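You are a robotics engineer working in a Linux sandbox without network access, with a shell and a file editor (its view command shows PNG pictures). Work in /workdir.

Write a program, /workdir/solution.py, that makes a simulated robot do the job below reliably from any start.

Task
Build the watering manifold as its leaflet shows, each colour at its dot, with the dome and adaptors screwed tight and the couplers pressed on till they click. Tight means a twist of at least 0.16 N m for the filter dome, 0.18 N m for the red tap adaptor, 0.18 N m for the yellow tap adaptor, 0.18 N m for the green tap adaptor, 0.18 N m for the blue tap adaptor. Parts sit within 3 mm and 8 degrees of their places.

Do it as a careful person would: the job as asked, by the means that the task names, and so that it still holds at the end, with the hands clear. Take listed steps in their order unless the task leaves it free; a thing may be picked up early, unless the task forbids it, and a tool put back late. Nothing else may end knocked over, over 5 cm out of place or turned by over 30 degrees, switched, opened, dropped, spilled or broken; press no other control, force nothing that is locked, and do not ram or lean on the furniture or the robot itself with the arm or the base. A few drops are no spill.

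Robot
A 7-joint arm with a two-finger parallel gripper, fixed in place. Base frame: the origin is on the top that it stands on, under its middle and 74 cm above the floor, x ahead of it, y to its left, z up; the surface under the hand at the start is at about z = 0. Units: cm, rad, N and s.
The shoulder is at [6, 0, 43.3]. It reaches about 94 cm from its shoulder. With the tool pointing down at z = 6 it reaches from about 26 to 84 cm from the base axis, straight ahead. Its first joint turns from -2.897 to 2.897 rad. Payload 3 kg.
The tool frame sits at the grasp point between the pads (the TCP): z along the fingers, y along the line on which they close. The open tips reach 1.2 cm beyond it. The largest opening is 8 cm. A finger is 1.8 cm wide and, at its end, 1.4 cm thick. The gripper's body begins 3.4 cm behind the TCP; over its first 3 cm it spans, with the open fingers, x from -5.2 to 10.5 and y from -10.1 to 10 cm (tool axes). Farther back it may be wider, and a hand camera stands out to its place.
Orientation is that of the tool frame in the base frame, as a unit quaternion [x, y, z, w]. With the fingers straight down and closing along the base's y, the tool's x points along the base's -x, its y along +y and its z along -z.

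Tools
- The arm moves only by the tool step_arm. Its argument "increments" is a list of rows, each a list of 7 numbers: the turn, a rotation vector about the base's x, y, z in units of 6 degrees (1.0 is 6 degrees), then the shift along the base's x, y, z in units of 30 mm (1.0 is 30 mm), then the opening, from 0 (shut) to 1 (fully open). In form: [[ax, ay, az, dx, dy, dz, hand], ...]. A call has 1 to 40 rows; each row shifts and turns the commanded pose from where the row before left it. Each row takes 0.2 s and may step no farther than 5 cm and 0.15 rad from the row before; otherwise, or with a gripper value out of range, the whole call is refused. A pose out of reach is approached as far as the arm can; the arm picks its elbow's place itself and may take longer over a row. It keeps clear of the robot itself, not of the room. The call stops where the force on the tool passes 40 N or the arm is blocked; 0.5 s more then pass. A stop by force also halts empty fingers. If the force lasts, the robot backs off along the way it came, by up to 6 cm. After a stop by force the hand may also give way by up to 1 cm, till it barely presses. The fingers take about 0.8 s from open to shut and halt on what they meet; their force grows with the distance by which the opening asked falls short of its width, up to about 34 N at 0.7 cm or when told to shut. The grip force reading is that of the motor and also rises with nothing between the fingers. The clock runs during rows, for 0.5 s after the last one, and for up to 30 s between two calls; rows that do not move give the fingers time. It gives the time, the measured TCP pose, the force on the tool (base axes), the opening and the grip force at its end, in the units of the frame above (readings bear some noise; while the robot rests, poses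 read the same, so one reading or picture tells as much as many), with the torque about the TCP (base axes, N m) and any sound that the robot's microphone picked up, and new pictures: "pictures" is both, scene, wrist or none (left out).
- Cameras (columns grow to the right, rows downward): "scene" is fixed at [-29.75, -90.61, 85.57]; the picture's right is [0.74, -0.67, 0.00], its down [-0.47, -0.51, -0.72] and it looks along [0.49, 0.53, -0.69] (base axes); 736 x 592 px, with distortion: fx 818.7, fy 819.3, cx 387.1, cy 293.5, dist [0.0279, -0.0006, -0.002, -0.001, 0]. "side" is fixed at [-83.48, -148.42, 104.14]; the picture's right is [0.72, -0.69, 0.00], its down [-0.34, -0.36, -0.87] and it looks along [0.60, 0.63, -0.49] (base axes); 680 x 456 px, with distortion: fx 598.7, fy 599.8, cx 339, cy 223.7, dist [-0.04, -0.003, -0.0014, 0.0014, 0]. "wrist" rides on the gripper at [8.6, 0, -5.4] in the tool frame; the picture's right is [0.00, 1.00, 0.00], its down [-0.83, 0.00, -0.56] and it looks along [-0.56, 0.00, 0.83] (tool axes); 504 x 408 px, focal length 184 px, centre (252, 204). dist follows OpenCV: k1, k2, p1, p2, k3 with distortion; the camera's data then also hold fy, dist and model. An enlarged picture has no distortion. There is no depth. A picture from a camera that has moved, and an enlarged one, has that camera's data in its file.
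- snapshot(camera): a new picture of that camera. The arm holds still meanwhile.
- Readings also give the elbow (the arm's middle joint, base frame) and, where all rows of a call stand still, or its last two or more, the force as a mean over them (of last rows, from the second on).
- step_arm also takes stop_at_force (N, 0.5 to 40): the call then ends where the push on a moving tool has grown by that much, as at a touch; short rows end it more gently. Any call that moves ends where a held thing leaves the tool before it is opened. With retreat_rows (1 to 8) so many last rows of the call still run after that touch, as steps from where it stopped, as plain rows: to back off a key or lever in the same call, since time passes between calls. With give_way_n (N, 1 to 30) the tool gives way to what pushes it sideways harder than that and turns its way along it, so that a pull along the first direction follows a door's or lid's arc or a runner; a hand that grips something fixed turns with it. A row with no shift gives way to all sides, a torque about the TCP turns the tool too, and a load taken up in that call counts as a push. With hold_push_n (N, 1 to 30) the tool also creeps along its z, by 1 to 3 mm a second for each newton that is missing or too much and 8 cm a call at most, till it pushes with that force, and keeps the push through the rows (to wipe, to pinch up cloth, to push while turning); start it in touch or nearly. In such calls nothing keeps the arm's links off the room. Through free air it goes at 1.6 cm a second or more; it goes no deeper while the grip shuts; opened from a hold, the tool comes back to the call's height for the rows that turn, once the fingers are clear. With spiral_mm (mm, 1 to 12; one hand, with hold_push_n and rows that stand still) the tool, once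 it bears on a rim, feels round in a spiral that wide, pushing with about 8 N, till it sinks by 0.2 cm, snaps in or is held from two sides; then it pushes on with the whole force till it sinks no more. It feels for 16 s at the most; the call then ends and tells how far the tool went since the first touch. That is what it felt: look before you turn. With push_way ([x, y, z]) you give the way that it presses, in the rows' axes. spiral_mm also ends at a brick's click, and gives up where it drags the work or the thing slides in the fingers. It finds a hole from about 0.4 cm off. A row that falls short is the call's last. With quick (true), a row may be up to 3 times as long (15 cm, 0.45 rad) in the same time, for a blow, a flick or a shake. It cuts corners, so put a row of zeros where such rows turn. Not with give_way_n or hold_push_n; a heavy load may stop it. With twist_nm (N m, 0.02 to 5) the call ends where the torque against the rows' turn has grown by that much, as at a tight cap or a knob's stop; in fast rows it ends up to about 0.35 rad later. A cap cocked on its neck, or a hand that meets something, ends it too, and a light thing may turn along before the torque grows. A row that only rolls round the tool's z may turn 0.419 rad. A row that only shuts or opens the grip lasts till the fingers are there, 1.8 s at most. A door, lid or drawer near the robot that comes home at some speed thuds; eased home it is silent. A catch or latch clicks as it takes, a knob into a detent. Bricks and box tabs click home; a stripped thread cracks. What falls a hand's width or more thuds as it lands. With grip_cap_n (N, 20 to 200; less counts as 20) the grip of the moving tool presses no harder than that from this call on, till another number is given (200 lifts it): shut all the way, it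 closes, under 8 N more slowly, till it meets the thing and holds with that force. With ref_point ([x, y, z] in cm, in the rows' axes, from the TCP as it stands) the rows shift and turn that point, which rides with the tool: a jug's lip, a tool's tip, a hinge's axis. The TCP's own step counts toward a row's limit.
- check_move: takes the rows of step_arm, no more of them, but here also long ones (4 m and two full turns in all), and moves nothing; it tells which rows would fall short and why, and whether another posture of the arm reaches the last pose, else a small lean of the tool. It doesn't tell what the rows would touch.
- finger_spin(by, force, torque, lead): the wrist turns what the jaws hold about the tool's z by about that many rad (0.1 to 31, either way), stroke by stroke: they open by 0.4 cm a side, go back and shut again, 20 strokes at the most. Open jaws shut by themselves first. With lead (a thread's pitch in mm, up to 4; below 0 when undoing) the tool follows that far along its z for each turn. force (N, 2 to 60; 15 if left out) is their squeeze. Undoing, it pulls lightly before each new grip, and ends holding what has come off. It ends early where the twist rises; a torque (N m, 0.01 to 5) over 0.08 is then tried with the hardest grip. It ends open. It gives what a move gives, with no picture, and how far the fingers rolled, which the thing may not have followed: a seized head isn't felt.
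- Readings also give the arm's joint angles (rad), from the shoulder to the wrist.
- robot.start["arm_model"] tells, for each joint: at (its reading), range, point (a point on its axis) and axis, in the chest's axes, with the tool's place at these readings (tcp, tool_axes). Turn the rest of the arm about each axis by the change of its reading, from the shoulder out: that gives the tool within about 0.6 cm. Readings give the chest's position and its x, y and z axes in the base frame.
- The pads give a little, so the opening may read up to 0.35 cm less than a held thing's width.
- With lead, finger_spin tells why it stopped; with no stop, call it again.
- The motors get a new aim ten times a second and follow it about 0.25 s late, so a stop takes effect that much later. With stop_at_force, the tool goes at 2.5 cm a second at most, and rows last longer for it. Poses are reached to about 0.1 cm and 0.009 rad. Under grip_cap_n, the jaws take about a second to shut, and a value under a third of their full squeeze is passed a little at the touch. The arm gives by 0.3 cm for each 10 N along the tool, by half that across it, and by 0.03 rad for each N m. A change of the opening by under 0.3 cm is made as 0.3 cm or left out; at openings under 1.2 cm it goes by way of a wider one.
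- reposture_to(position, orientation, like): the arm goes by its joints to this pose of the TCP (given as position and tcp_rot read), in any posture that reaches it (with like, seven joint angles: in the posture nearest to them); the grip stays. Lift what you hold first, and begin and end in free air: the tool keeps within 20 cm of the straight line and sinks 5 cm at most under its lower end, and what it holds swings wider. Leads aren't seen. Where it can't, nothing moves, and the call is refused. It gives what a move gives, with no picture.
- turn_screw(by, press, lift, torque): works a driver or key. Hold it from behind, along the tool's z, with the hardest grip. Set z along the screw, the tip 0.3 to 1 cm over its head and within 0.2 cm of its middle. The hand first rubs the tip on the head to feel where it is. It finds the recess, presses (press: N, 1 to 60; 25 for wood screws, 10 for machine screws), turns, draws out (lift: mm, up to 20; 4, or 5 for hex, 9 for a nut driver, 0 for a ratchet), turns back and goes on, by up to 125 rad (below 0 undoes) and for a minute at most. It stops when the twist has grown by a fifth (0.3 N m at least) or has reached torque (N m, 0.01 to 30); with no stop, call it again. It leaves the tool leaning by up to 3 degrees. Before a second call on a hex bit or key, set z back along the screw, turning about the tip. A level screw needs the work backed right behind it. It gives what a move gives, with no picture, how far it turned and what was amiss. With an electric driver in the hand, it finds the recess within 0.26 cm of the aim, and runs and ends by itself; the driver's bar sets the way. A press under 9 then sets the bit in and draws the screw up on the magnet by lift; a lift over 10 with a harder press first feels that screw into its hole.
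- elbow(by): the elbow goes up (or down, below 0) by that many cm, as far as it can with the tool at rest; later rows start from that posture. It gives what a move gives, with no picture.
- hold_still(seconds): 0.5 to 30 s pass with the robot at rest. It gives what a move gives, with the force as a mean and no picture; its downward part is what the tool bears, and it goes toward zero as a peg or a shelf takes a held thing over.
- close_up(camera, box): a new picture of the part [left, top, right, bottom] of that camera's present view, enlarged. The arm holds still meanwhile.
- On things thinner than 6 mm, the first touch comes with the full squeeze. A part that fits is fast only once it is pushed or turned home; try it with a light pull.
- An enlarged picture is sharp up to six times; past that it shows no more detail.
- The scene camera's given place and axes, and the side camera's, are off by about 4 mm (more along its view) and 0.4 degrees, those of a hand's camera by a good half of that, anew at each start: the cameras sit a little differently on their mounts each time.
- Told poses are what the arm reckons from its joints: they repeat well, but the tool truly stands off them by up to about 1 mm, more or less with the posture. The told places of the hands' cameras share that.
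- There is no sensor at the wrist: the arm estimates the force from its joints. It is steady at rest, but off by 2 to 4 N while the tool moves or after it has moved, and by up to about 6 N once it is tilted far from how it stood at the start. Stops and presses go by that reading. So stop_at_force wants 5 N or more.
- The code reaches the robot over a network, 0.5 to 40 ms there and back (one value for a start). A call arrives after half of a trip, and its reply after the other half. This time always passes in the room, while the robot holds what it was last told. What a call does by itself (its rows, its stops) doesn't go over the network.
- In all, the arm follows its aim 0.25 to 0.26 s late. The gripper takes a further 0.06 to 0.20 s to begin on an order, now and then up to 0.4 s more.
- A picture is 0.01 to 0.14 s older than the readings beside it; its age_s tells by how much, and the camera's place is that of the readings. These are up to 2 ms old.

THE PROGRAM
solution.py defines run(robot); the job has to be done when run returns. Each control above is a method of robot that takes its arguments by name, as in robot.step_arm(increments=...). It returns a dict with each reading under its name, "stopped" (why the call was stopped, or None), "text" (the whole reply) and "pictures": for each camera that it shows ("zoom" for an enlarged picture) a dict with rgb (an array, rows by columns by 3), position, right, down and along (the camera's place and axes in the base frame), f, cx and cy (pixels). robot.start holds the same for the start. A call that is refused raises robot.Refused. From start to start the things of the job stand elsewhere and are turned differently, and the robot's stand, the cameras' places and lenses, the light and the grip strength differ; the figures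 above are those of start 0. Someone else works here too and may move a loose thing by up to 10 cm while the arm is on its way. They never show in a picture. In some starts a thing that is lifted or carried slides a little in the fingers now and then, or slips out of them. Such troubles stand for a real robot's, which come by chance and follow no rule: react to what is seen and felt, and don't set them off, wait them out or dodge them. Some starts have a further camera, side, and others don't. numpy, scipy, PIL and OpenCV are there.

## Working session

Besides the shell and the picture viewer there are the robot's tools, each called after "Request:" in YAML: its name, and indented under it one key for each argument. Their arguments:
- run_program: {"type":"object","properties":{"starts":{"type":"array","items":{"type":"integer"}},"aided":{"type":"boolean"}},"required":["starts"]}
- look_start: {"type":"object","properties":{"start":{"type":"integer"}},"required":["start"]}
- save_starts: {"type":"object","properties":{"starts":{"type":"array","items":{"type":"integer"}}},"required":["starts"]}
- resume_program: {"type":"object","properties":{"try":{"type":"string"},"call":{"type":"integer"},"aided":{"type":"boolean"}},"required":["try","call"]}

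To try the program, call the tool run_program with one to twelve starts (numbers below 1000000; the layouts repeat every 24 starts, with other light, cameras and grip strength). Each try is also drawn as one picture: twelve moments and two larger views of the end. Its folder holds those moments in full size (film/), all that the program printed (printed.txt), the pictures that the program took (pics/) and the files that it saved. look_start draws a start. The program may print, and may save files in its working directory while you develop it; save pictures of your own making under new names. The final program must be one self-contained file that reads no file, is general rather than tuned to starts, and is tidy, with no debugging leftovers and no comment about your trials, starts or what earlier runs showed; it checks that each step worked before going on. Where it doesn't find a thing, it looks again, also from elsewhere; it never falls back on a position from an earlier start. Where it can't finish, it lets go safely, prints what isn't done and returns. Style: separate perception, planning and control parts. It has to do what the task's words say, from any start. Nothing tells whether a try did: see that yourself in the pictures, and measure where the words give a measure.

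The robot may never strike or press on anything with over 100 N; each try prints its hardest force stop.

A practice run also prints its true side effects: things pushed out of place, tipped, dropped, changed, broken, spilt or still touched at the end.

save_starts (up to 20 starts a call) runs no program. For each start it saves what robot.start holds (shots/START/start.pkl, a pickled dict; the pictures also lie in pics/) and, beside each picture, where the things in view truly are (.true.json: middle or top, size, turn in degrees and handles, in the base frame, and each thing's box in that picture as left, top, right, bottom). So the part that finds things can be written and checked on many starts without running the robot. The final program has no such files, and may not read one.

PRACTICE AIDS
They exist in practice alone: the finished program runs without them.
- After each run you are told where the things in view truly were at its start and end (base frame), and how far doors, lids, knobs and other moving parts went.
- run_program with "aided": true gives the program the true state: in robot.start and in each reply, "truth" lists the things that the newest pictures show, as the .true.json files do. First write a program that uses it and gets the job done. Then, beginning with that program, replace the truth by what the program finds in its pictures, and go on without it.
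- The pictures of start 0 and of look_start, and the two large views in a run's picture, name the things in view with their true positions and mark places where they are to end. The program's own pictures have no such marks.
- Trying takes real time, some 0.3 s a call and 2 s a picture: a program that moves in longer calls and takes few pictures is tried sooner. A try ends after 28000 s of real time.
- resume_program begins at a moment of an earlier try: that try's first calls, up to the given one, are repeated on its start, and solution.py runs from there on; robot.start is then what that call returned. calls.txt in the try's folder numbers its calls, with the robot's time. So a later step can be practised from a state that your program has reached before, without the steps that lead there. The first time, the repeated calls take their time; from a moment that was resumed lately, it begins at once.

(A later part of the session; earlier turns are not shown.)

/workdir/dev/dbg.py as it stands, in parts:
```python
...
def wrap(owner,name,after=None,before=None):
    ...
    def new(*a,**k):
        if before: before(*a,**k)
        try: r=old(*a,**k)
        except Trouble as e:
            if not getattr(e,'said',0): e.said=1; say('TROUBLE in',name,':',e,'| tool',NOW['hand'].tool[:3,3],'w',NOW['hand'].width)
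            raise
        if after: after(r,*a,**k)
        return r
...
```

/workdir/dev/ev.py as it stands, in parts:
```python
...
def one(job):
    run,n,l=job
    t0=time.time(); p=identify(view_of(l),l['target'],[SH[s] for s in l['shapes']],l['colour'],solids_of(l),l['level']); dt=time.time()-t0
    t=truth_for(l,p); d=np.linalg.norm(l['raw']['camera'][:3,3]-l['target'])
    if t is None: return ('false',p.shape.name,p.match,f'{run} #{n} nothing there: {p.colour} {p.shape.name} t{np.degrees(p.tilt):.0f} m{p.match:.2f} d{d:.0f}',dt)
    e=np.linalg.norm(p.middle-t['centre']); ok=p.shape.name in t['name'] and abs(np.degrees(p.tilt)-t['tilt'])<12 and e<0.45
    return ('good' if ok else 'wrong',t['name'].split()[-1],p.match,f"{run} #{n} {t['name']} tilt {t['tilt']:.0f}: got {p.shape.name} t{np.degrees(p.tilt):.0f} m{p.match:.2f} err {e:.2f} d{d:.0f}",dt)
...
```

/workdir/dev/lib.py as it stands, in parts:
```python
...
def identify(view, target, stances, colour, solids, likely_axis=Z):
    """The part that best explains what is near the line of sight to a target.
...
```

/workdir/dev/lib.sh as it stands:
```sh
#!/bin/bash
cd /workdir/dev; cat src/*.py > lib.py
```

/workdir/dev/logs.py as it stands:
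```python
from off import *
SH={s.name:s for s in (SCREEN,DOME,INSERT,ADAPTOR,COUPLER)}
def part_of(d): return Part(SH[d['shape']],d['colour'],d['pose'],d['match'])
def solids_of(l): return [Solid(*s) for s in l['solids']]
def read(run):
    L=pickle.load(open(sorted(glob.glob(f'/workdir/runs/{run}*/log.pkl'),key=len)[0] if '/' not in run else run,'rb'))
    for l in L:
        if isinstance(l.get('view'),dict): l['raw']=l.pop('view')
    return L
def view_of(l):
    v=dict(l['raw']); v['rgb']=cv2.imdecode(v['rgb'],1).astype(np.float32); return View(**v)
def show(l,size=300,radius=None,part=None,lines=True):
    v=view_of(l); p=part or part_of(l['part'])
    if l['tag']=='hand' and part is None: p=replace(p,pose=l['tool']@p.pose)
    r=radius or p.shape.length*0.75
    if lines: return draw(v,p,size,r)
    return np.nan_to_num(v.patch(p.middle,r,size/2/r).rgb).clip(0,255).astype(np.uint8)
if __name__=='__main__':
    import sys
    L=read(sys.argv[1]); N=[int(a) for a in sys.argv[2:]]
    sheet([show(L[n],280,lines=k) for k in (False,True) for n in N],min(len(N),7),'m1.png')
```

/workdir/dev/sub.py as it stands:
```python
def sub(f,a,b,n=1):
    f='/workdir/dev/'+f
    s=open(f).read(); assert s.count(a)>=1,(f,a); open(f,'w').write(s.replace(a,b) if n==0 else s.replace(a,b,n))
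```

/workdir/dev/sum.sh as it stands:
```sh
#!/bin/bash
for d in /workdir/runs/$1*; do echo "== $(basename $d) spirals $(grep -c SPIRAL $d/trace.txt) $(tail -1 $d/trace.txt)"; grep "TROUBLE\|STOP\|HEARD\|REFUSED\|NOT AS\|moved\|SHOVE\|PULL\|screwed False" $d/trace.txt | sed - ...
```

View /workdir/dev/m1.png

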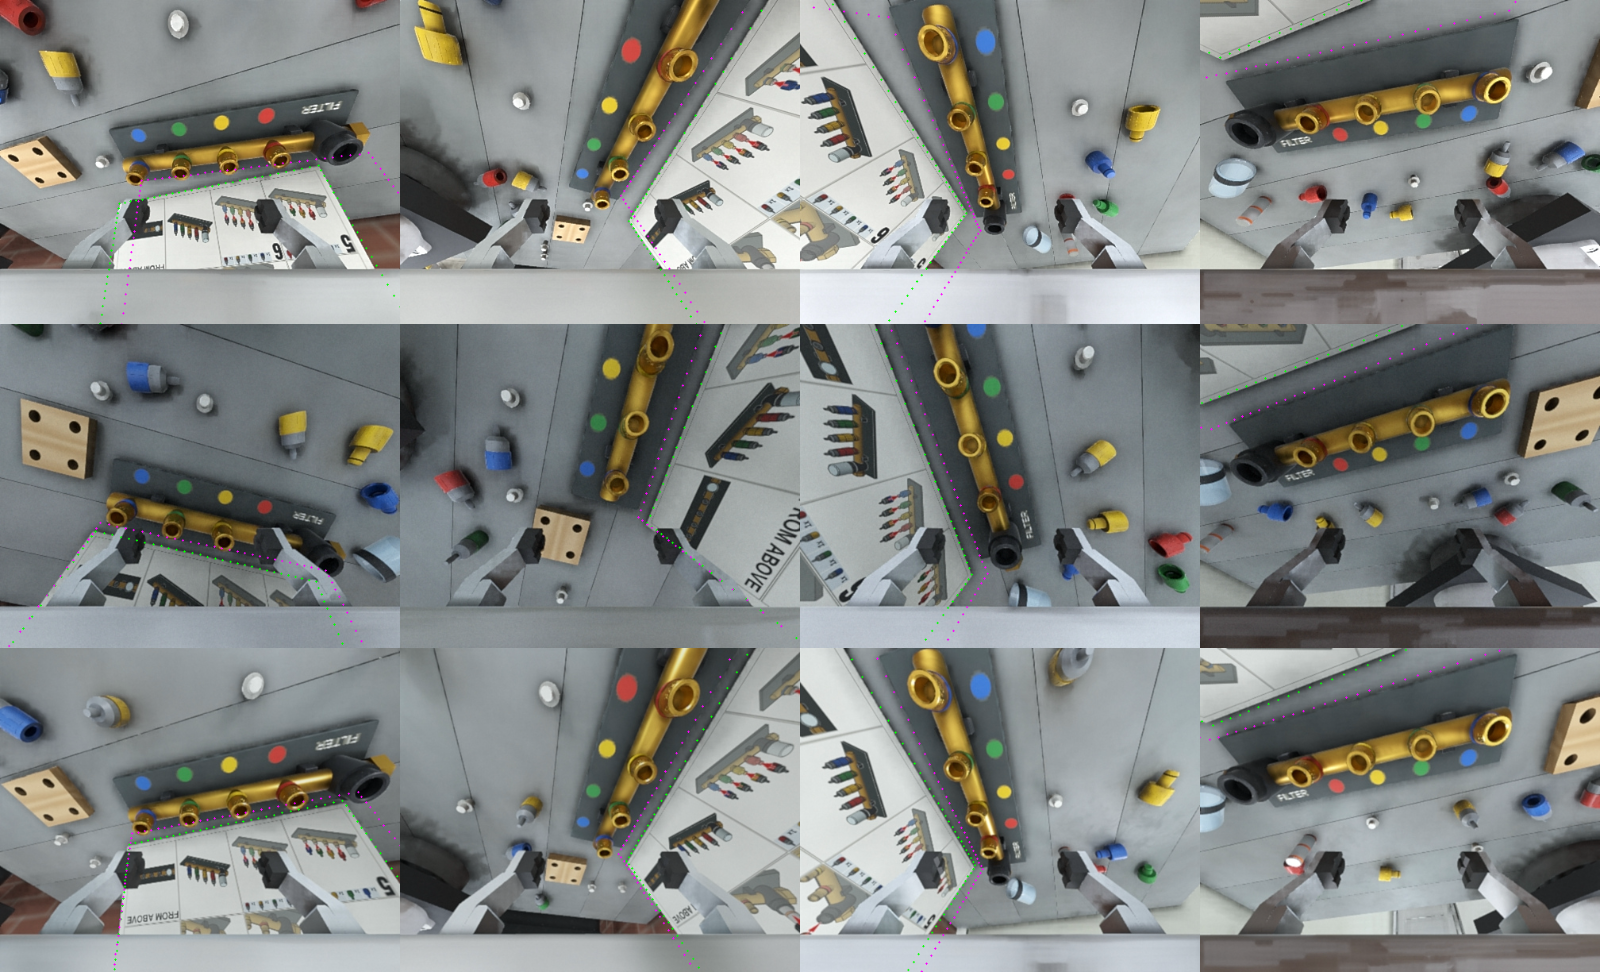

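```bash
cd /workdir/runs; for d in 027*; do echo "== $d $(tail -1 $d/trace.txt)"; grep "DROP\|TROUBLE\|STOP\|REFUSED\|NOT AS\|moved\|PULL\|screwed False\|^ *[0-9.]*  *move .* t\(1[5]\|30\|45\|60\|75\|105\|120\|135\|150\|165\) " $d/trace.txt | grep -v "(test)\|left the tool" | sed -e 's/stopped in row//' -e 's/the force on the tool passed its limit at/F/' -e 's/(the readings are from after the stop); the[a-z ]*//' -e 's/TROUBLE in/T/' | cut -c1-125 | head -34; done | grep -v "^$" | head -230
```

```text
== 027_start72 1771.4 real 2685 s
 143.0   DROP filter screen None [ 31.73 -22.42  14.81]
 373.4   DROP filter dome None [43.99  0.72 20.89]
 585.2   manifold moved 0.16
 928.6  NOT AS PLANNED w 5.19
 970.6  NOT AS PLANNED w 5.19
1010.4 T lower : the part does not go in | tool [ 39.47 -32.71  16.94] w 3.02
1053.8 T pick : the part slipped out of the fingers | tool [ 26.68 -48.41   8.68] w 0.15
1094.5   DROP tap adaptor yellow [ 35.9  -38.89  14.46]
1236.3   manifold moved 0.73
1346.6 T travel : the part slipped out of the fingers | tool [  9.97 -30.99   6.76] w 0.0
1388.2  NOT AS PLANNED w 5.19
1405.7   DROP tap adaptor blue [ 33.23 -43.01  13.23]
1484.8  NOT AS PLANNED w 5.19
1586.3   STOP  6: the torque grew by the amount asked; the commanded pose is now the measured one [ 39.66 -45.61   8.63] [-0.
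1649.0 T next_move : the part cannot be grasped | tool [  6.   -46.47   8.48] w 5.04
1665.8 T next_move : the part cannot be grasped | tool [ 35.06 -37.26  24.24] w 5.04
1686.1 T next_move : the part cannot be grasped | tool [ 35.05 -37.26  24.24] w 5.04
1708.1 T next_move : the part cannot be grasped | tool [ 35.05 -37.26  24.24] w 5.04
1729.0 T next_move : the part cannot be grasped | tool [ 35.05 -37.26  24.24] w 5.04
1747.4 T next_move : the part cannot be grasped | tool [ 35.05 -37.26  24.24] w 5.04
== 027_start73 2311.6 real 3248 s
 197.2   DROP filter dome None [ 0.8  39.76  9.5 ]
 277.8 T pick : the part slipped out of the fingers | tool [ 5.62 38.64 11.11] w 2.28
 391.5   STOP  6: the torque grew by the amount asked; the commanded pose is now the measured one [22.46 40.41 11.34] [ 1.4  
 501.9   DROP flow insert None [54.07 44.08 14.08]
 698.0 T travel : the part slipped out of the fingers | tool [-0.26 36.46  6.14] w 0.0
 710.0  NOT AS PLANNED w 5.21
 729.6   DROP tap adaptor red [ 2.67 39.06  6.51]
 744.7  NOT AS PLANNED w 5.16
 753.9  NOT AS PLANNED w 5.16
 758.6  NOT AS PLANNED w 5.16
 798.0  NOT AS PLANNED w 5.21
 825.4   DROP tap adaptor red [16.83 42.37 19.  ]
1232.1   DROP tap adaptor blue [49.93 36.73 15.48]
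1271.7   DROP tap adaptor blue [40.   31.86 17.03]
1308.5   DROP tap adaptor blue [47.76 22.69  5.19]
1381.1  NOT AS PLANNED w 5.23
1413.2  NOT AS PLANNED w 5.16
1528.9  NOT AS PLANNED w 5.18
1561.2  NOT AS PLANNED w 5.21
1598.8  NOT AS PLANNED w 5.21
1728.1   DROP hose coupler red [53.17 17.57  5.71]
1948.4   DROP hose coupler green [46.23 33.41 17.33]
1975.9 T pick : the part slipped out of the fingers | tool [45.38 32.81  5.39] w 0.0
1980.8  move green coupler [44.93 31.92  1.76] t120 m0.63 open 5.0 skew 0 z [ 0.01  0.36 -0.93] cost 1.5 to [36.13 24.55  1.9
2014.5  NOT AS PLANNED w 4.99
2021.7  NOT AS PLANNED w 4.99
2021.7  move green coupler [44.93 31.71  1.76] t120 m0.64 open 5.0 skew 0 z [-0.    0.21 -0.98] cost 1.7 to [32.38 25.44  1.9
2071.4   DROP hose coupler green [44.88 33.1   6.26]
2153.4  NOT AS PLANNED w 4.99
2153.4  move green coupler [45.09 32.14  1.76] t120 m0.76 open 5.0 skew 0 z [ 0.    0.74 -0.67] cost 2.5 to [42.21 28.3   1.9
2182.6  NOT AS PLANNED w 4.99
2194.8  NOT AS PLANNED w 4.99
2194.8  move green coupler [45.07 32.07  1.76] t120 m0.72 open 5.0 skew 0 z [-0.    0.36 -0.93] cost 1.9 to [49.78 25.79  1.9
== 027_start75 2420.4 real 3429 s
 443.5  NOT AS PLANNED w 4.18
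 461.6   DROP flow insert None [ 36.95 -15.78  13.65]
 486.3   STOP  1: F 40 N [ 36.03 -15.78   1.93] [-1.08  0.76  0.48  2.61  0.63 -0.05  0.58]
 492.7   DROP flow insert None [ 39.88 -20.12   6.37]
 545.7   manifold moved 0.86
 597.8  NOT AS PLANNED w 4.23
 772.6   DROP flow insert None [ 45.6  -30.48   5.01]
 852.3   DROP flow insert None [ 40.87 -24.43  12.66]
 882.9   DROP flow insert None [ 39.83 -31.19   4.99]
 912.3   DROP flow insert None [ 41.13 -32.52   6.53]
1313.4   DROP tap adaptor green [26.29 33.32  5.54]
1652.6   DROP hose coupler red [ 37.24 -33.76   5.85]
1894.9   DROP hose coupler yellow [33.98 14.02 19.94]
1959.3  NOT AS PLANNED w 5.02
2084.5   DROP hose coupler green [ 31.   -32.31   6.68]
2169.3   DROP hose coupler green [ 24.09 -23.91   7.74]
2200.8   DROP hose coupler green [ 24.21 -30.93   5.39]
== 027_start76  420.4 real 902 s
 419.6   STOP F 40 N [62.8  41.68 24.23] [ 0.78  0.7  -0.18  1.55  0.15  0.91  0.55]
 419.6 T travel : the arm was stopped on its way: F 40 N | tool [62.8  41.68 24.23] w 8.01
== 027_start77 1837.7 real 2584 s
 194.8   DROP filter dome None [11.78 43.16  9.75]
 229.9   DROP filter dome None [ 4.53 37.94  8.66]
 421.2   DROP filter dome None [36.24 45.37 19.18]
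 777.1   STOP  1: F 40 N [39.59 30.47  9.08] [ 0.76  0.52 -0.01  2.48  0.06  0.14  0.17]
 821.3   STOP  1: F 40 N [39.62 23.95  9.07] [ 0.7   0.48 -0.03  2.6   0.21  0.06  0.47]
1001.2  NOT AS PLANNED w 5.18
1262.1   DROP tap adaptor blue [23.72 44.24  8.64]
1633.2  NOT AS PLANNED w 4.99
1675.1   DROP hose coupler green [23.34 35.25 10.18]
== 027_start78 2106.7 real 2786 s
 201.6 T travel : the part slipped out of the fingers | tool [56.49  2.76 20.36] w 2.83
 398.5   DROP flow insert None [ 37.59 -14.9   14.08]
 468.6 T travel : the part slipped out of the fingers | tool [55.13  3.85 20.17] w 0.0
 563.8 T travel : the part slipped out of the fingers | tool [ 26.37 -25.56  12.67] w 0.0
 588.7 T travel : there is no free way for the arm | tool [ 24.2  -28.35   6.07] w 1.96
 636.6   DROP flow insert None [  9.59 -39.89   9.31]
 832.4   DROP flow insert None [ 17.76 -38.41  14.69]
 867.2 T travel : the part slipped out of the fingers | tool [ 10.4  -42.9    5.15] w 0.0
 924.0 T travel : the part slipped out of the fingers | tool [ -3.64 -36.5    6.47] w 0.0
1261.9   DROP tap adaptor yellow [48.28 -4.23 18.77]
1328.8   DROP tap adaptor yellow [43.4  -5.19 16.54]
1371.3   DROP tap adaptor yellow [54.47  5.7   6.88]
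1552.4   DROP tap adaptor blue [46.29  4.78  5.54]
1596.8  NOT AS PLANNED w 5.18
1630.7  NOT AS PLANNED w 5.21
1649.6   DROP tap adaptor blue [47.68 18.86 20.59]
1666.9  NOT AS PLANNED w 5.14
1699.9  NOT AS PLANNED w 5.25
1733.0  NOT AS PLANNED w 5.18
1758.6   DROP tap adaptor blue [ 41.3  -13.21  18.54]
1812.3   DROP tap adaptor yellow [ 40.7  -16.3   17.42]
1839.8  NOT AS PLANNED w 5.21
1874.8   DROP tap adaptor blue [32.23 -1.59  8.63]
1883.6 T next_move : the part cannot be grasped | tool [44.33  5.45 22.33] w 1.01
1943.2  NOT AS PLANNED w 5.18
2052.4 T next_move : the part cannot be grasped | tool [ 29.12 -27.69  17.97] w 4.13
2064.2 T next_move : the part cannot be grasped | tool [ 44.89 -19.28  24.2 ] w 4.13
2080.6 T next_move : the part cannot be grasped | tool [ 44.89 -19.28  24.2 ] w 4.13
== 027_start79  877.4 real 1442 s
 151.8   DROP filter screen None [41.6  -0.69 11.66]
 183.7   DROP filter screen None [40.05  1.23  5.2 ]
 303.0  NOT AS PLANNED w 6.78
 461.6   STOP  6: the torque grew by the amount asked; the commanded pose is now the measured one [ 39.35 -21.33  11.37] [-0.
 497.4   manifold moved 0.19
 519.2   STOP  15: F 42 N [ 39.56 -28.92   8.98] [-0.76  0.51  0.03  2.51 -0.11  0.12  0.16]
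 554.8   STOP  1: F 40 N [ 39.53 -35.42   9.01] [-0.84  0.56  0.02  2.37 -0.04  0.2   0.01]
 577.5   DROP flow insert None [ 41.72 -50.34  16.12]
 622.6  NOT AS PLANNED w 4.2
 816.3 T next_move : the part cannot be grasped | tool [ 40.62 -62.39  24.14] w 3.15
 828.3 T next_move : the part cannot be grasped | tool [ 44.39 -47.54  24.13] w 3.15
 832.0 T next_move : the part cannot be grasped | tool [ 44.39 -47.54  24.13] w 3.15
 839.0 T next_move : the part cannot be grasped | tool [ 44.39 -47.54  24.13] w 3.15
 846.1 T next_move : the part cannot be grasped | tool [ 44.39 -47.54  24.13] w 3.15
 853.1 T next_move : the part cannot be grasped | tool [ 44.39 -47.54  24.13] w 3.15
 863.5 T next_move : the part cannot be grasped | tool [ 44.39 -47.54  24.13] w 3.15
 867.3 T next_move : the part cannot be grasped | tool [ 44.39 -47.54  24.13] w 3.15
 874.5 T next_move : the part cannot be grasped | tool [ 44.39 -47.54  24.13] w 3.15
== 027_start80 2429.7 real 3174 s
 129.7  NOT AS PLANNED w 6.8
 144.2  NOT AS PLANNED w 8.0
 151.2  NOT AS PLANNED w 8.0
 194.2  NOT AS PLANNED w 6.76
 223.9 T fetch : the part cannot be stood up | tool [ 3.03 36.91 12.13] w 6.84
 817.4 T travel : the part slipped out of the fingers | tool [40.12 14.03  6.73] w 0.0
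 852.5  NOT AS PLANNED w 5.18
 883.8  NOT AS PLANNED w 5.24
 915.8  NOT AS PLANNED w 5.16
1088.0   DROP tap adaptor green [ 2.81 37.1   7.98]
1338.9 T next_move : the part is nowhere to be seen | tool [74.66 -0.92 24.24] w 1.0
1398.5   DROP tap adaptor blue [32.84 26.16  8.78]
1467.8 T pick : the part slipped out of the fingers | tool [32.32 26.58  5.5 ] w 0.0
1484.2  NOT AS PLANNED w 5.24
1489.9  NOT AS PLANNED w 5.24
1501.6  NOT AS PLANNED w 5.24
1526.9   DROP tap adaptor blue [33.35 26.16  6.47]
1663.9 T travel : the part slipped out of the fingers | tool [ 0.59 43.37  5.53] w 0.0
1677.5  NOT AS PLANNED w 5.16
1709.9 T travel : the part slipped out of the fingers | tool [-1.42 41.88  6.69] w 0.0
1736.4   DROP tap adaptor blue [38.15 23.49  8.88]
1775.8   DROP tap adaptor blue [49.7  11.98  9.27]
1797.1  NOT AS PLANNED w 5.24
1809.2  NOT AS PLANNED w 5.24
1821.5  NOT AS PLANNED w 5.24
1833.7  NOT AS PLANNED w 5.24
1870.7  NOT AS PLANNED w 5.16
1870.7 T fetch : the part cannot be stood up | tool [45.29  8.55  8.8 ] w 5.16
1929.1  NOT AS PLANNED w 5.22
2190.1   DROP hose coupler red [59.39 12.12  7.53]
2215.4   DROP hose coupler red [60.98  1.11  5.39]
== 027_start82 2254.6 real 3056 s
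 178.6   DROP filter screen None [58.57 20.43 11.67]
 291.7   DROP filter dome None [55.05 15.76  9.98]
 362.5   DROP filter dome None [61.62 11.91 19.58]
 390.3   DROP filter dome None [60.6  22.28  5.88]
 539.3   STOP  6: the torque grew by the amount asked; the commanded pose is now the measured one [65.18  7.45 11.34] [ 0.5  
 614.7   DROP flow insert None [40.99  6.2  10.85]
 663.4   DROP flow insert None [42.58 10.04  6.5 ]
 694.5   DROP flow insert None [42.12  9.56  4.92]
 724.0   DROP flow insert None [39.6  8.3  6.5]
 754.7   DROP flow insert None [27.11  1.19 13.07]
 863.6   DROP flow insert None [ 44.04 -13.79  16.25]
 881.5  NOT AS PLANNED w 4.21
 971.9   DROP flow insert None [52.41 -9.21 15.68]
1071.8  NOT AS PLANNED w 5.21
1239.0   DROP tap adaptor yellow [42.94 17.21  7.44]
1259.6  NOT AS PLANNED w 5.21
1291.8  NOT AS PLANNED w 5.18
1415.3   DROP tap adaptor green [46.42 39.29  5.75]
1518.9   STOP  6: the torque grew by the amount asked; the commanded pose is now the measured one [50.11 -6.31  8.68] [ 0.23 
1556.5   DROP tap adaptor blue [48.27 24.57  6.48]
1741.1   DROP hose coupler red [ 23.85 -26.59   6.5 ]
1786.2  NOT AS PLANNED w 5.0
1870.0   DROP hose coupler yellow [36.7  -0.95 10.19]
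1984.0   DROP hose coupler green [ 15.85 -26.37   7.99]
2111.9   DROP hose coupler blue [36.64  8.66  7.94]
2179.6   DROP hose coupler blue [45.77 -6.73 19.16]
== 027_start83 1991.9 real 2661 s
 208.3   DROP filter screen None [36.51 34.08 13.1 ]
 375.3   DROP filter dome None [38.38 32.26 19.25]
 396.5  NOT AS PLANNED w 6.73
 401.7  NOT AS PLANNED w 6.73
 437.0  NOT AS PLANNED w 6.77
 493.4   DROP filter dome None [38.16 32.51 19.47]
 565.8   DROP filter dome None [37.22 41.05  7.6 ]
 723.0   DROP flow insert None [38.26 19.6  15.59]
 822.8   DROP flow insert None [40.21 13.5  14.95]
1023.7   DROP flow insert None [ 46.67 -12.59   4.95]
1087.8   STOP  1: F 40 N [39.11 14.64  9.04] [ 0.44  0.44  0.    2.75  0.12 -0.04  0.07]
1159.1   DROP flow insert None [40.74 29.44 19.6 ]
1326.3   DROP tap adaptor red [39.59 24.42 17.61]
1333.6 T next_move : the part cannot be grasped | tool [39.54 22.72 24.26] w 1.0
1343.7 T next_move : the part cannot be grasped | tool [46.34 27.26 24.21] w 1.0
1577.3   DROP tap adaptor green [29.07 31.3  16.22]
1606.3   DROP tap adaptor green [25.58 36.39  6.54]
1778.9  NOT AS PLANNED w 5.22
1820.1  NOT AS PLANNED w 5.14
1962.9 T next_move : the part cannot be grasped | tool [39.01  1.62 18.02] w 4.11
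1969.9 T next_move : the part cannot be grasped | tool [44.87 28.13 24.23] w 4.11
1974.5 T next_move : the part cannot be grasped | tool [44.88 28.14 24.24] w 4.11
1979.1 T next_move : the part cannot be grasped | tool [44.88 28.14 24.24] w 4.11
1983.7 T next_move : the part cannot be grasped | tool [44.87 28.14 24.24] w 4.11
1988.1 T next_move : the part cannot be grasped | tool [44.87 28.14 24.24] w 4.11
```

```bash
cd /workdir/runs; for d in 027_start72 027_start73 027_start78 027_start80 027_start82; do echo "== $d"; grep -B3 "NOT AS" $d/trace.txt | grep -v "^--\|overview\|look round\|carry legs" | cut -c1-150 | head -36; done
```

```text
== 027_start72
 917.6   touch left 0.77 at [  6.25 -40.46   1.89] lateral [0.   0.05]
 920.4  move yellow adaptor [  6.04 -40.71   1.6 ] t90 m0.85 open 5.2 skew 0 z [-0.33  0.74 -0.59] cost 2.5 to [  6.34 -41.48   2.31] 2.2
 928.6   #80 identify yellow adaptor [  6.53 -41.84   1.6 ] t90 m0.72 d17 err [0.03 0.06 0.1 ] tilt 110 dyaw 101
 928.6  NOT AS PLANNED w 5.19
 962.1   touch left 0.72 at [  6.19 -41.76   2.16] lateral [-0.01 -0.04]
 964.6  move yellow adaptor [  6.51 -41.19   2.5 ] t0 m0.57 open 5.2 skew 0 z [ 0.  0. -1.] cost 0.2
 970.6   #82 identify yellow adaptor [  6.03 -42.71   2.5 ] t0 m0.83 d15 err [ 0.03 -0.11  0.  ] tilt 0 dyaw -0
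 970.6  NOT AS PLANNED w 5.19
1381.3   touch left 1.29 at [ 19.07 -33.9    2.8 ] lateral [ 0.02 -0.01]
1383.5  move blue adaptor [ 18.97 -33.54   2.5 ] t0 m0.67 open 5.2 skew 0 z [ 0.  0. -1.] cost 0.5
1388.2   #118 identify blue adaptor [ 19.06 -34.97   2.5 ] t0 m0.80 d15 err [0.06 0.03 0.  ] tilt 0 dyaw 0
1388.2  NOT AS PLANNED w 5.19
1476.0   touch left 0.37 at [  6.07 -46.51   1.8 ] lateral [ 0.06 -0.04]
1478.5  move blue adaptor [  6.62 -46.19   2.5 ] t0 m0.58 open 5.2 skew 0 z [ 0.  0. -1.] cost 0.3
1484.8   #125 identify blue adaptor [  5.49 -47.25   2.5 ] t0 m0.74 d15 err [-0.01 -0.05  0.  ] tilt 0 dyaw 0
1484.8  NOT AS PLANNED w 5.19
== 027_start73
 702.4 SEAT red tap adaptor
 702.4  move red adaptor [ 5.33 39.11  1.6 ] t90 m0.65 open 5.2 skew 0 z [-0.49 -0.33 -0.81] cost 4.0 to [ 2.81 36.7   2.24] 2.6
 710.0   #76 identify red adaptor [ 4.1  38.29  1.6 ] t90 m0.67 d12 err [-1.   -0.61  0.1 ] tilt 110 dyaw -118
 710.0  NOT AS PLANNED w 5.21
 737.7 SEAT red tap adaptor
 737.7  move red adaptor [-3.25 44.84  2.5 ] t0 m0.62 open 5.2 skew 0 z [ 0.  0. -1.] cost 0.4
 744.7   #80 identify red adaptor [-3.57 45.21  1.6 ] t90 m0.61 d14 err [ 0.13 -0.29  0.1 ] tilt 110 dyaw 46
 744.7  NOT AS PLANNED w 5.16
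 744.7  move red adaptor [-3.57 45.21  1.6 ] t90 m0.61 open 5.2 skew 0 z [ 0.28 -0.52 -0.81] cost 2.9 to [ 5.14 39.12  2.24] 3.3
 753.9   #81 identify red adaptor [-3.55 45.18  1.6 ] t90 m0.58 d12 err [ 0.15 -0.32  0.1 ] tilt 110 dyaw 60
 753.9  NOT AS PLANNED w 5.16
 753.9  move red adaptor [-3.55 45.18  1.6 ] t90 m0.58 open 5.2 skew 0 z [ 0.39 -0.44 -0.81] cost 3.6 to [ 2.62 41.59  2.24] 4.1
 758.6   #82 identify red adaptor [-3.07 44.73  1.6 ] t90 m0.64 d12 err [ 0.63 -0.77  0.1 ] tilt 110 dyaw 65
 758.6  NOT AS PLANNED w 5.16
 785.7   touch left 0.15 at [ 0.65 36.77  1.59] lateral [0.01 0.01]
 788.5  move red adaptor [ 0.65 36.12  2.5 ] t0 m0.62 open 5.2 skew 0 z [ 0.  0. -1.] cost 0.7
 798.0   #84 identify red adaptor [ 0.39 37.39  2.5 ] t0 m0.77 d14 err [-0.11 -0.11  0.  ] tilt 0 dyaw -0
 798.0  NOT AS PLANNED w 5.21
1368.1   touch left 1.11 at [-7.17 40.48  2.64] lateral [-0.03 -0.02]
1370.6  move red adaptor [-6.91 40.57  1.6 ] t90 m0.70 open 5.2 skew 0 z [-0.41 -0.42 -0.81] cost 3.6 to [ 2.62 41.59  2.24] 3.1
1381.1   #122 identify red adaptor [-7.93 40.63  1.6 ] t90 m0.66 d12 err [-0.83 -0.87  0.1 ] tilt 110 dyaw -45
1381.1  NOT AS PLANNED w 5.23
1405.2   touch left 0.16 at [ 5.36 36.71  1.59] lateral [ 0.05 -0.01]
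1407.4  move red adaptor [ 5.7  36.12  2.5 ] t0 m0.64 open 5.2 skew 0 z [ 0.  0. -1.] cost 0.5
1413.2   #124 identify red adaptor [ 5.12 37.    2.5 ] t0 m0.81 d14 err [-0.08  0.    0.  ] tilt 0 dyaw -0
1413.2  NOT AS PLANNED w 5.16
1521.6 SEAT blue tap adaptor
1521.6  move blue adaptor [47.26 23.08  1.6 ] t90 m0.56 open 5.2 skew 0 z [ 0.04 -0.15 -0.99] cost 0.6 to [42.63  6.06  1.92] 2.4
1528.9   #128 identify blue adaptor [47.12 23.67  1.6 ] t90 m0.58 d16 err [-0.08  0.17  0.1 ] tilt 110 dyaw -80
1528.9  NOT AS PLANNED w 5.18
1549.6   touch left 0.81 at [41.48 16.53  1.93] lateral [-0.05  0.  ]
1552.0  move blue adaptor [43.31 16.52  1.6 ] t90 m0.58 open 5.2 skew 0 z [-0.59  0.   -0.81] cost 3.1 to [43.85 11.99  2.24] 2.4
1561.2   #130 identify blue adaptor [42.58 16.34  1.6 ] t90 m0.56 d12 err [-0.62  0.04  0.1 ] tilt 110 dyaw -75
1561.2  NOT AS PLANNED w 5.21
1588.4   touch left 0.20 at [51.51 16.22  1.6 ] lateral [ 0.11 -0.05]
1590.7  move blue adaptor [50.9  16.57  2.5 ] t0 m0.60 open 5.2 skew 0 z [ 0.  0. -1.] cost 0.5
== 027_start78
1584.5   touch left 0.67 at [44.32 19.13  2.18] lateral [-0.04  0.06]
1587.0  move blue adaptor [45.88 20.02  1.6 ] t90 m0.57 open 5.2 skew 0 z [-0.51 -0.29 -0.81] cost 3.2 to [46.23 13.59  2.24] 2.5
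1596.8   #132 identify blue adaptor [44.93 19.72  1.6 ] t90 m0.62 d12 err [-0.97 -0.48  0.1 ] tilt 110 dyaw 55
1596.8  NOT AS PLANNED w 5.18
1621.9   touch left 0.12 at [47.26 22.42  1.56] lateral [-0.01  0.01]
1624.3  move blue adaptor [47.58 21.87  2.5 ] t0 m0.59 open 5.2 skew 0 z [ 0.  0. -1.] cost 0.4
1630.7   #134 identify blue adaptor [46.44 22.98  2.5 ] t0 m0.79 d15 err [-0.06 -0.02  0.  ] tilt 0 dyaw -0
1630.7  NOT AS PLANNED w 5.21
1656.5 SEAT blue tap adaptor
1656.5  move blue adaptor [51.16 23.89  1.6 ] t90 m0.67 open 5.2 skew 0 z [-0.11 -0.11 -0.99] cost 0.4 to [44.56 13.52  1.92] 1.9
1666.9   #138 identify blue adaptor [51.15 24.06  1.6 ] t90 m0.56 d16 err [-0.15  0.06  0.1 ] tilt 110 dyaw -86
1666.9  NOT AS PLANNED w 5.14
1686.0   touch left 0.76 at [46.97 18.48  1.88] lateral [-0.05 -0.  ]
1688.3  move blue adaptor [47.6  18.31  1.6 ] t90 m0.56 open 5.2 skew 0 z [-0.57  0.16 -0.81] cost 3.4 to [41.28 14.92  2.24] 2.6
1699.9   #140 identify blue adaptor [46.45 18.17  1.6 ] t90 m0.59 d12 err [-0.95  0.27  0.1 ] tilt 110 dyaw -87
1699.9  NOT AS PLANNED w 5.25
1724.2   touch left 0.12 at [42.69 13.55  1.55] lateral [-0.01  0.05]
1726.6  move blue adaptor [42.53 12.95  2.5 ] t0 m0.59 open 5.2 skew 0 z [ 0.  0. -1.] cost 0.4
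1733.0   #142 identify blue adaptor [43.19 14.32  2.5 ] t0 m0.75 d15 err [-0.11  0.02  0.  ] tilt 0 dyaw 0
1733.0  NOT AS PLANNED w 5.18
1819.9 SEAT yellow tap adaptor
1819.9  move blue adaptor [ 35.55 -10.07   1.6 ] t90 m0.66 open 5.2 skew 0 z [-0.  0. -1.] cost 3.5 to [46.22 15.67  1.92] 2.6
1839.8   #155 identify blue adaptor [35.43 -9.79  1.6 ] t90 m0.60 d16 
1839.8  NOT AS PLANNED w 5.21
1935.2   touch left 1.31 at [43.    9.21  2.82] lateral [ 0.01 -0.02]
1937.4  move blue adaptor [42.63  9.31  2.5 ] t0 m0.67 open 5.2 skew 0 z [ 0.  0. -1.] cost 0.4
1943.2   #163 identify blue adaptor [44.27  9.47  2.5 ] t0 m0.78 d15 
1943.2  NOT AS PLANNED w 5.18
== 027_start80
 121.1 SEAT filter dome
 121.1  move  dome [ 7.73 34.28  2.4 ] t90 m0.44 open 6.8 skew 0 z [ 0.28 -0.36 -0.89] cost 1.4 to [ 6.31 38.48  2.89] 3.3
 129.7   #32 identify  dome [ 9.92 31.43  2.4 ] t90 m0.04 d16 err [2.42 4.93 0.  ] tilt 90 dyaw -96
 129.7  NOT AS PLANNED w 6.8
 135.2   #34 identify  dome [ 7.48 26.35  2.4 ] t90 m0.51 d32 err [-0.02 -0.15 -0.  ] tilt 90 dyaw 90
 135.2  move  dome [ 7.48 26.35  2.4 ] t90 m0.51 open 8.0 skew 22 z [-0.22 -0.56 -0.79] cost 6.3 to [ 1.01 44.46  2.76] 3.1
 144.2   #35 identify  dome [ 6.45 25.52  2.4 ] t90 m0.51 d12 err [-1.05 -0.98  0.  ] tilt 90 dyaw -94
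 144.2  NOT AS PLANNED w 8.0
 144.2  move  dome [ 6.45 25.52  2.4 ] t90 m0.51 open 8.0 skew 80 z [ 0.2  -0.55 -0.81] cost 7.8 to [-4.47 39.23  2.66] 1.8
 151.2   #36 identify  dome [ 7.7  26.41  2.4 ] t90 m0.77 d16 err [ 0.2  -0.09  0.  ] tilt 90 dyaw 90
 151.2  NOT AS PLANNED w 8.0
 184.3   touch left 0.80 at [-1.87 36.56  3.19] lateral [-0.01  0.06]
 186.6  move  dome [-2.13 36.45  2.4 ] t90 m0.73 open 6.8 skew 0 z [ 0.33 -0.49 -0.81] cost 2.1 to [ 2.86 39.2   5.59] 2.5
 194.2   #38 identify  dome [-1.97 36.39  2.4 ] t90 m0.61 d16 err [ 0.03 -0.11 -0.  ] tilt 90 dyaw 90
 194.2  NOT AS PLANNED w 6.76
 824.8 SEAT yellow tap adaptor
 824.8  move yellow adaptor [18.57  9.26  1.6 ] t90 m0.68 open 5.2 skew 0 z [-0.71  0.38 -0.59] cost 5.1 to [42.52 13.93  2.31] 3.0
 852.5   #75 identify yellow adaptor [18.7   9.19  1.6 ] t90 m0.72 d17 err [ 0.1  -0.11  0.1 ] tilt 110 dyaw -92
 852.5  NOT AS PLANNED w 5.18
 877.6   touch left 0.79 at [40.06  6.65  2.05] lateral [ 0.05 -0.01]
 880.1  move yellow adaptor [40.45  6.37  1.6 ] t90 m0.72 open 5.2 skew 0 z [-0.43  0.69 -0.59] cost 2.6 to [42.63  5.78  2.31] 2.4
 883.8   #77 identify yellow adaptor [39.8   6.56  1.6 ] t90 m0.70 d17 err [ 0.   -0.14  0.1 ] tilt 110 dyaw -83
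 883.8  NOT AS PLANNED w 5.24
 906.9   touch left 1.38 at [40.27 13.24  2.89] lateral [-0.02 -0.05]
 909.4  move yellow adaptor [40.27 13.6   2.5 ] t0 m0.68 open 5.2 skew 0 z [ 0.  0. -1.] cost 0.5
 915.8   #79 identify yellow adaptor [40.54 12.    2.5 ] t0 m0.81 d14 err [ 0.04 -0.1   0.  ] tilt 0 dyaw 0
 915.8  NOT AS PLANNED w 5.16
1473.2 SEAT blue tap adaptor
1473.2  move blue adaptor [28.65 27.69  1.6 ] t90 m0.59 open 5.2 skew 0 z [-0.48  0.33 -0.81] cost 2.6 to [30.86 25.79  2.24] 3.0
1484.2   #158 identify blue adaptor [25.64 30.3   1.6 ] t90 m0.60 d12 err [-2.86  2.4   0.1 ] tilt 110 dyaw -84
1484.2  NOT AS PLANNED w 5.24
1484.2  move blue adaptor [25.64 30.3   1.6 ] t90 m0.60 open 5.2 skew 0 z [-0.31  0.33 -0.89] cost 1.5 to [40.56 10.09  2.09] 3.4
1489.9   #159 identify blue adaptor [26.36 29.9   1.6 ] t90 m0.53 d14 err [-2.14  2.    0.1 ] tilt 110 dyaw -83
1489.9  NOT AS PLANNED w 5.24
1489.9  move blue adaptor [26.36 29.9   1.6 ] t90 m0.53 open 5.2 skew 0 z [-0.22  0.22 -0.95] cost 1.1 to [34.19 19.89  2.1 ] 2.6
1501.6   #160 identify blue adaptor [28.4  27.83  1.6 ] t90 m0.54 d15 err [-0.1  -0.07  0.1 ] tilt 110 dyaw 102
== 027_start82
 870.7 SEAT outlet 4 flow insert
 870.7  move  insert [ 39.4  -31.51   1.25] t0 m0.68 open 4.2 skew 0 z [ 0.  0. -1.] cost 1.1
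 881.5   #118 identify  insert [ 38.51 -33.57   1.25] t0 m0.62 d16 err [ 0.01  0.03 -0.05] tilt 0 dyaw -0
 881.5  NOT AS PLANNED w 4.21
1064.2   touch left 0.83 at [41.16 31.76  2.02] lateral [ 0.05 -0.03]
1066.7  move red adaptor [41.04 31.97  1.6 ] t90 m0.83 open 5.2 skew 0 z [-0.2  -0.78 -0.59] cost 2.0 to [41.79 32.35  2.31] 2.1
1071.8   #130 identify red adaptor [41.58 32.65  1.6 ] t90 m0.86 d17 err [0.08 0.05 0.  ] tilt 92 dyaw 89
1071.8  NOT AS PLANNED w 5.21
1246.7 SEAT yellow tap adaptor
1246.7  move yellow adaptor [40.63 26.63  1.6 ] t90 m0.63 open 5.2 skew 0 z [-0.12  0.58 -0.81] cost 2.7 to [39.73 16.98  2.24] 2.3
1259.6   #138 identify yellow adaptor [40.38 27.66  1.6 ] t90 m0.61 d12 err [-0.22  1.06  0.1 ] tilt 110 dyaw 53
1259.6  NOT AS PLANNED w 5.21
1282.9   touch left 0.15 at [36.36 20.47  1.59] lateral [-0.01 -0.  ]
1285.3  move yellow adaptor [36.03 19.9   2.5 ] t0 m0.60 open 5.2 skew 0 z [ 0.  0. -1.] cost 0.5
1291.8   #140 identify yellow adaptor [36.38 21.35  2.5 ] t0 m0.83 d14 err [ 0.08 -0.05  0.  ] tilt 0 dyaw -0
1291.8  NOT AS PLANNED w 5.18
1774.6   touch left 0.77 at [ 25.08 -33.03   2.06] lateral [-0.01 -0.  ]
1776.8  move red coupler [ 25.07 -33.04   1.5 ] t90 m0.79 open 5.0 skew 0 z [-0.56 -0.19 -0.81] cost 3.2 to [ 27.35 -34.38   2.14] 3.5
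1786.2   #164 identify red coupler [ 25.3  -33.99   1.5 ] t90 m0.78 d11 err [0.1  0.11 0.  ] tilt 90 dyaw 90
1786.2  NOT AS PLANNED w 5.0
```

```bash
cd /workdir/dev; cat ev.py; grep "dome" ../runs/027_start80/trace.txt | grep "identify\|LEAN" | cut -c1-130 | head -14; python logs.py 027_start80 32 34 35 36 38
```

```text
# re-run identify on logged views and compare with the truth
from logs import *
import sys
def truth_for(l,p):
    T=[t for t in l['truth'] if any(s in t['name'] for s in l['shapes']) and (l['colour'] or '') in t['name']]
    v=l['raw']; eye=v['camera'][:3,3]; d=unit(l['target']-eye)
    def off(t):
        r=np.array(t['centre'])-eye; return np.linalg.norm(r-(r@d)*d)
    t=min(T,key=off,default=None)
    return t if t and off(t)<4.2 else None
def one(job):
    run,n,l=job
    t0=time.time(); p=identify(view_of(l),l['target'],[SH[s] for s in l['shapes']],l['colour'],solids_of(l),l['level']); dt=time.time()-t0
    t=truth_for(l,p); d=np.linalg.norm(l['raw']['camera'][:3,3]-l['target'])
    if t is None: return ('false',p.shape.name,p.match,f'{run} #{n} nothing there: {p.colour} {p.shape.name} t{np.degrees(p.tilt):.0f} m{p.match:.2f} d{d:.0f}',dt)
    e=np.linalg.norm(p.middle-t['centre']); ok=p.shape.name in t['name'] and abs(np.degrees(p.tilt)-t['tilt'])<12 and e<0.45
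    return ('good' if ok else 'wrong',t['name'].split()[-1],p.match,f"{run} #{n} {t['name']} tilt {t['tilt']:.0f}: got {p.shape.name} t{np.degrees(p.tilt):.0f} m{p.match:.2f} err {e:.2f} d{d:.0f}",dt)
if __name__=='__main__':
    from multiprocessing import Pool
    only=sys.argv[1]; jobs=[]
    for pat in sys.argv[2:]:
        for f in sorted(glob.glob(f'/workdir/runs/{pat}*/log.pkl')):
            jobs+=[(f.split('/')[3],n,l) for n,l in enumerate(read(f)) if l['tag']=='identify' and (only=='all' or only in ' '.join(l['shapes']))]
    with Pool(2) as P: R=P.map(one,jobs,4)
    for k in sorted({r[1] for r in R if r[0]=='good'}):
        m=np.array([r[2] for r in R if r[0]=='good' and r[1]==k]); print(k,len(m),np.percentile(m,[0,5,25,50,100]))
    for r in R:
        if r[0]=='wrong' or r[0]=='false' and r[2]>0.25 or r[0]=='good' and r[2]<0.45: print(r[0],r[3])
    print('false',sum(r[0]=='false' for r in R),'mean time %.2f'%np.mean([r[4] for r in R]))
  21.9   #13 identify  dome [ 7.73 34.28  2.4 ] t90 m0.44 d38 err [-0.07 -0.12 -0.  ] tilt 90 dyaw -0
 129.7   #32 identify  dome [ 9.92 31.43  2.4 ] t90 m0.04 d16 err [2.42 4.93 0.  ] tilt 90 dyaw -96
 135.2   #34 identify  dome [ 7.48 26.35  2.4 ] t90 m0.51 d32 err [-0.02 -0.15 -0.  ] tilt 90 dyaw 90
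 144.2   #35 identify  dome [ 6.45 25.52  2.4 ] t90 m0.51 d12 err [-1.05 -0.98  0.  ] tilt 90 dyaw -94
 151.2   #36 identify  dome [ 7.7  26.41  2.4 ] t90 m0.77 d16 err [ 0.2  -0.09  0.  ] tilt 90 dyaw 90
 165.3   #37 identify  dome [ 7.58 26.42  2.4 ] t90 m0.73 d17 err [ 0.08 -0.08 -0.  ] tilt 90 dyaw 90
 194.2   #38 identify  dome [-1.97 36.39  2.4 ] t90 m0.61 d16 err [ 0.03 -0.11 -0.  ] tilt 90 dyaw 90
 199.7   #39 identify  dome [-2.   36.44  2.4 ] t90 m0.62 d16 err [-0.   -0.06 -0.  ] tilt 90 dyaw 91
 228.4   #41 identify  dome [ 3.02 36.35  3.2 ] t0 m0.65 d28 err [ 0.02 -0.15 -0.  ] tilt 0 dyaw 0
 235.8   #43 identify  dome [ 3.02 36.38  3.2 ] t0 m0.58 d16 err [ 0.02 -0.12 -0.  ] tilt 0 dyaw 0
```

View /workdir/dev/m1.png

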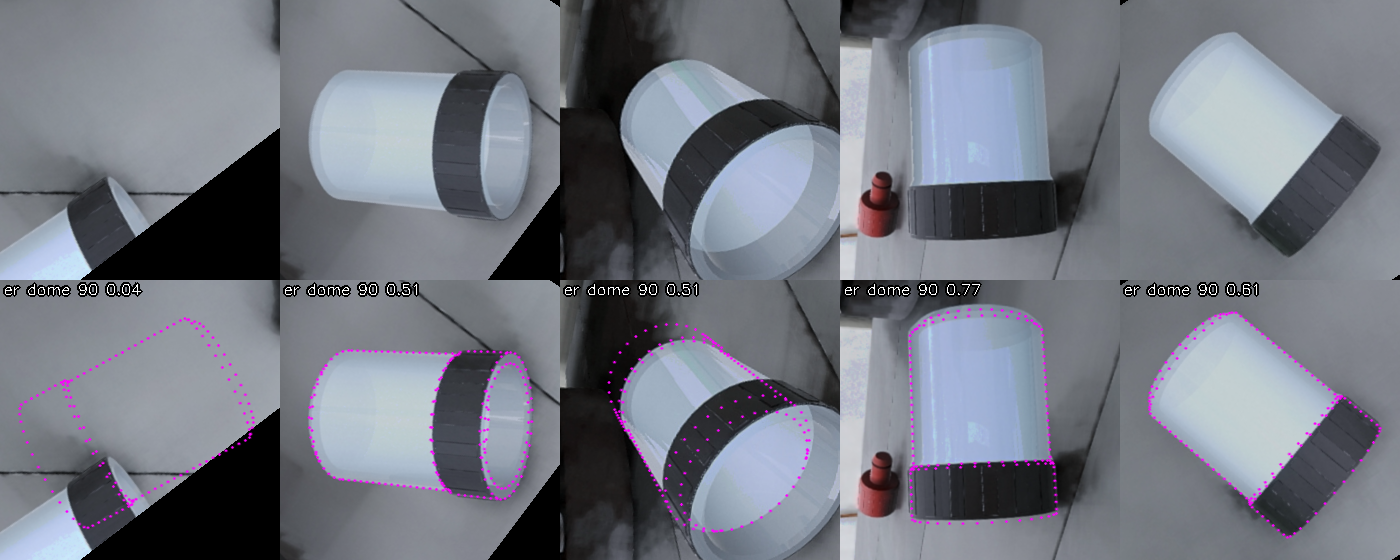

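```bash
cd /workdir/dev; python - <<'E'
from sub import sub
sub('ev.py',"p=identify(view_of(l),l['target'],[SH[s] for s in l['shapes']],l['colour'],solids_of(l),l['level'])","p=identify(view_of(l),l['target'],[(SH[s],t,l['level']) for s in l['shapes'] for t in SH[s].rests],l['colour'],solids_of(l),l.get('likely',Z))")
sub('ev.py',"if l['tag']=='identify' and","if l['tag']=='identify' and len(l.get('stances',()))<12 and (l['part']['match']>0.2 or n%4==0) and")
E
./lib.sh; (time timeout 550 python ev.py dome 027) 2>&1 | tail -40
```

```text
dome 71 [0.43 0.5  0.63 0.7  0.81]
insert 40 [0.27 0.58 0.63 0.68 0.8 ]
screen 14 [0.6  0.62 0.66 0.7  0.79]
false 027_start76 #30 nothing there: None filter dome t90 m0.28 d39
wrong 027_start77 #84 filter dome tilt 90: got flow insert t71 m0.16 err 2.99 d29
good 027_start79 #14 flow insert tilt 0: got flow insert t0 m0.27 err 0.12 d48
good 027_start79 #57 filter dome tilt 0: got filter dome t0 m0.43 err 0.05 d16
good 027_start80 #13 filter dome tilt 90: got filter dome t90 m0.44 err 0.14 d38
wrong 027_start80 #35 filter dome tilt 90: got filter dome t90 m0.51 err 1.42 d12
false 027_start82 #63 nothing there: None filter dome t90 m0.76 d16
false 027_start82 #67 nothing there: None filter dome t90 m0.75 d30
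false 027_start82 #68 nothing there: None filter dome t90 m0.76 d16
false 027_start82 #69 nothing there: None filter dome t0 m0.54 d16
false 027_start83 #72 nothing there: None filter dome t0 m0.77 d16
wrong 027_start83 #75 filter dome tilt 17: got filter dome t90 m0.52 err 2.38 d30
wrong 027_start83 #76 filter dome tilt 17: got filter dome t90 m0.53 err 1.48 d17
wrong 027_start83 #77 filter dome tilt 17: got filter dome t90 m0.54 err 1.42 d17
wrong 027_start83 #78 filter dome tilt 17: got filter dome t90 m0.54 err 1.41 d17
false 11 mean time 6.77

real	8m2.184s
user	15m35.064s
sys	0m15.737s
```

```bash
cd /workdir/dev; uptime; ps aux --sort=-%cpu | head -4 | cut -c1-150; cat > t41.py <<'E'
from ev import *
L=read('027_start80')
for n in (34,35,36):
    r=one(('x',n,L[n])); print(r)
E
OMP_NUM_THREADS=1 OPENBLAS_NUM_THREADS=1 python t41.py; python t41.py; python logs.py 027_start83 75 76 78 ; grep -A12 "375.3   DROP" ../runs/027_start83/trace.txt | cut -c1-170
```

```text
 08:29:54 up  7:51,  0 users,  load average: 3.70, 3.39, 2.28
USER       PID %CPU %MEM    VSZ   RSS TTY      STAT START   TIME COMMAND
root      3075  0.6  0.0      0     0 ?        I    02:50   2:16 [kdamond.0]
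root         1  0.4  0.3  65992 13860 ?        S<Ll 00:38   2:20 /process_api --firecracker-init --addr 0.0.0.0:2024 --max-ws-buffer-size 32768 --bloc
('good', 'dome', np.float64(0.5171070328946259), 'x #34 filter dome tilt 90: got filter dome t90 m0.52 err 0.15 d32', 2.8762409687042236)
('wrong', 'dome', np.float64(0.5108716861426659), 'x #35 filter dome tilt 90: got filter dome t90 m0.51 err 1.42 d12', 1.7256999015808105)
('good', 'dome', np.float64(0.7690559999816767), 'x #36 filter dome tilt 90: got filter dome t90 m0.77 err 0.22 d16', 1.7563531398773193)
('good', 'dome', np.float64(0.5171070328946259), 'x #34 filter dome tilt 90: got filter dome t90 m0.52 err 0.15 d32', 2.98297381401062)
('wrong', 'dome', np.float64(0.5108716861426659), 'x #35 filter dome tilt 90: got filter dome t90 m0.51 err 1.42 d12', 1.7483673095703125)
('good', 'dome', np.float64(0.7690559999816767), 'x #36 filter dome tilt 90: got filter dome t90 m0.77 err 0.22 d16', 1.851571798324585)
 375.3   DROP filter dome None [38.38 32.26 19.25]
 380.6 TROUBLE in travel : the part slipped out of the fingers (test) | tool [38.36 32.24 19.25] w 0.0
 382.2  look round [38.36 32.24 19.25]
 384.5   #73 identify yellow adaptor [29.44 29.87  1.6 ] t90 m0.86 d29 err [ 0.04 -0.13  0.  ] tilt 90 dyaw -5
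 384.5   #74 overview 6 spots
 384.5   #75 identify  dome [39.63 36.39  2.4 ] t90 m0.53 d30 err [ 1.93 -0.01 -1.4 ] tilt 17 dyaw -57
 384.5 SEAT filter dome
 384.5  move  dome [39.63 36.39  2.4 ] t90 m0.53 open 6.8 skew 0 z [ 0.24 -0.68 -0.7 ] cost 2.6 to [34.57 42.24  4.77] 2.2
 396.5   #76 identify  dome [37.22 36.4   2.4 ] t90 m0.53 d17 err [-0.48 -0.   -1.4 ] tilt 17 dyaw -72
 396.5  NOT AS PLANNED w 6.73
 396.5  move  dome [37.22 36.4   2.4 ] t90 m0.53 open 6.8 skew 0 z [ 0.18 -0.68 -0.71] cost 1.5 to [34.46 47.11  4.77] 2.5
 401.7   #77 identify  dome [37.89 36.54  2.4 ] t90 m0.54 d17 err [ 0.19  0.14 -1.4 ] tilt 17 dyaw -89
 401.7  NOT AS PLANNED w 6.73
```

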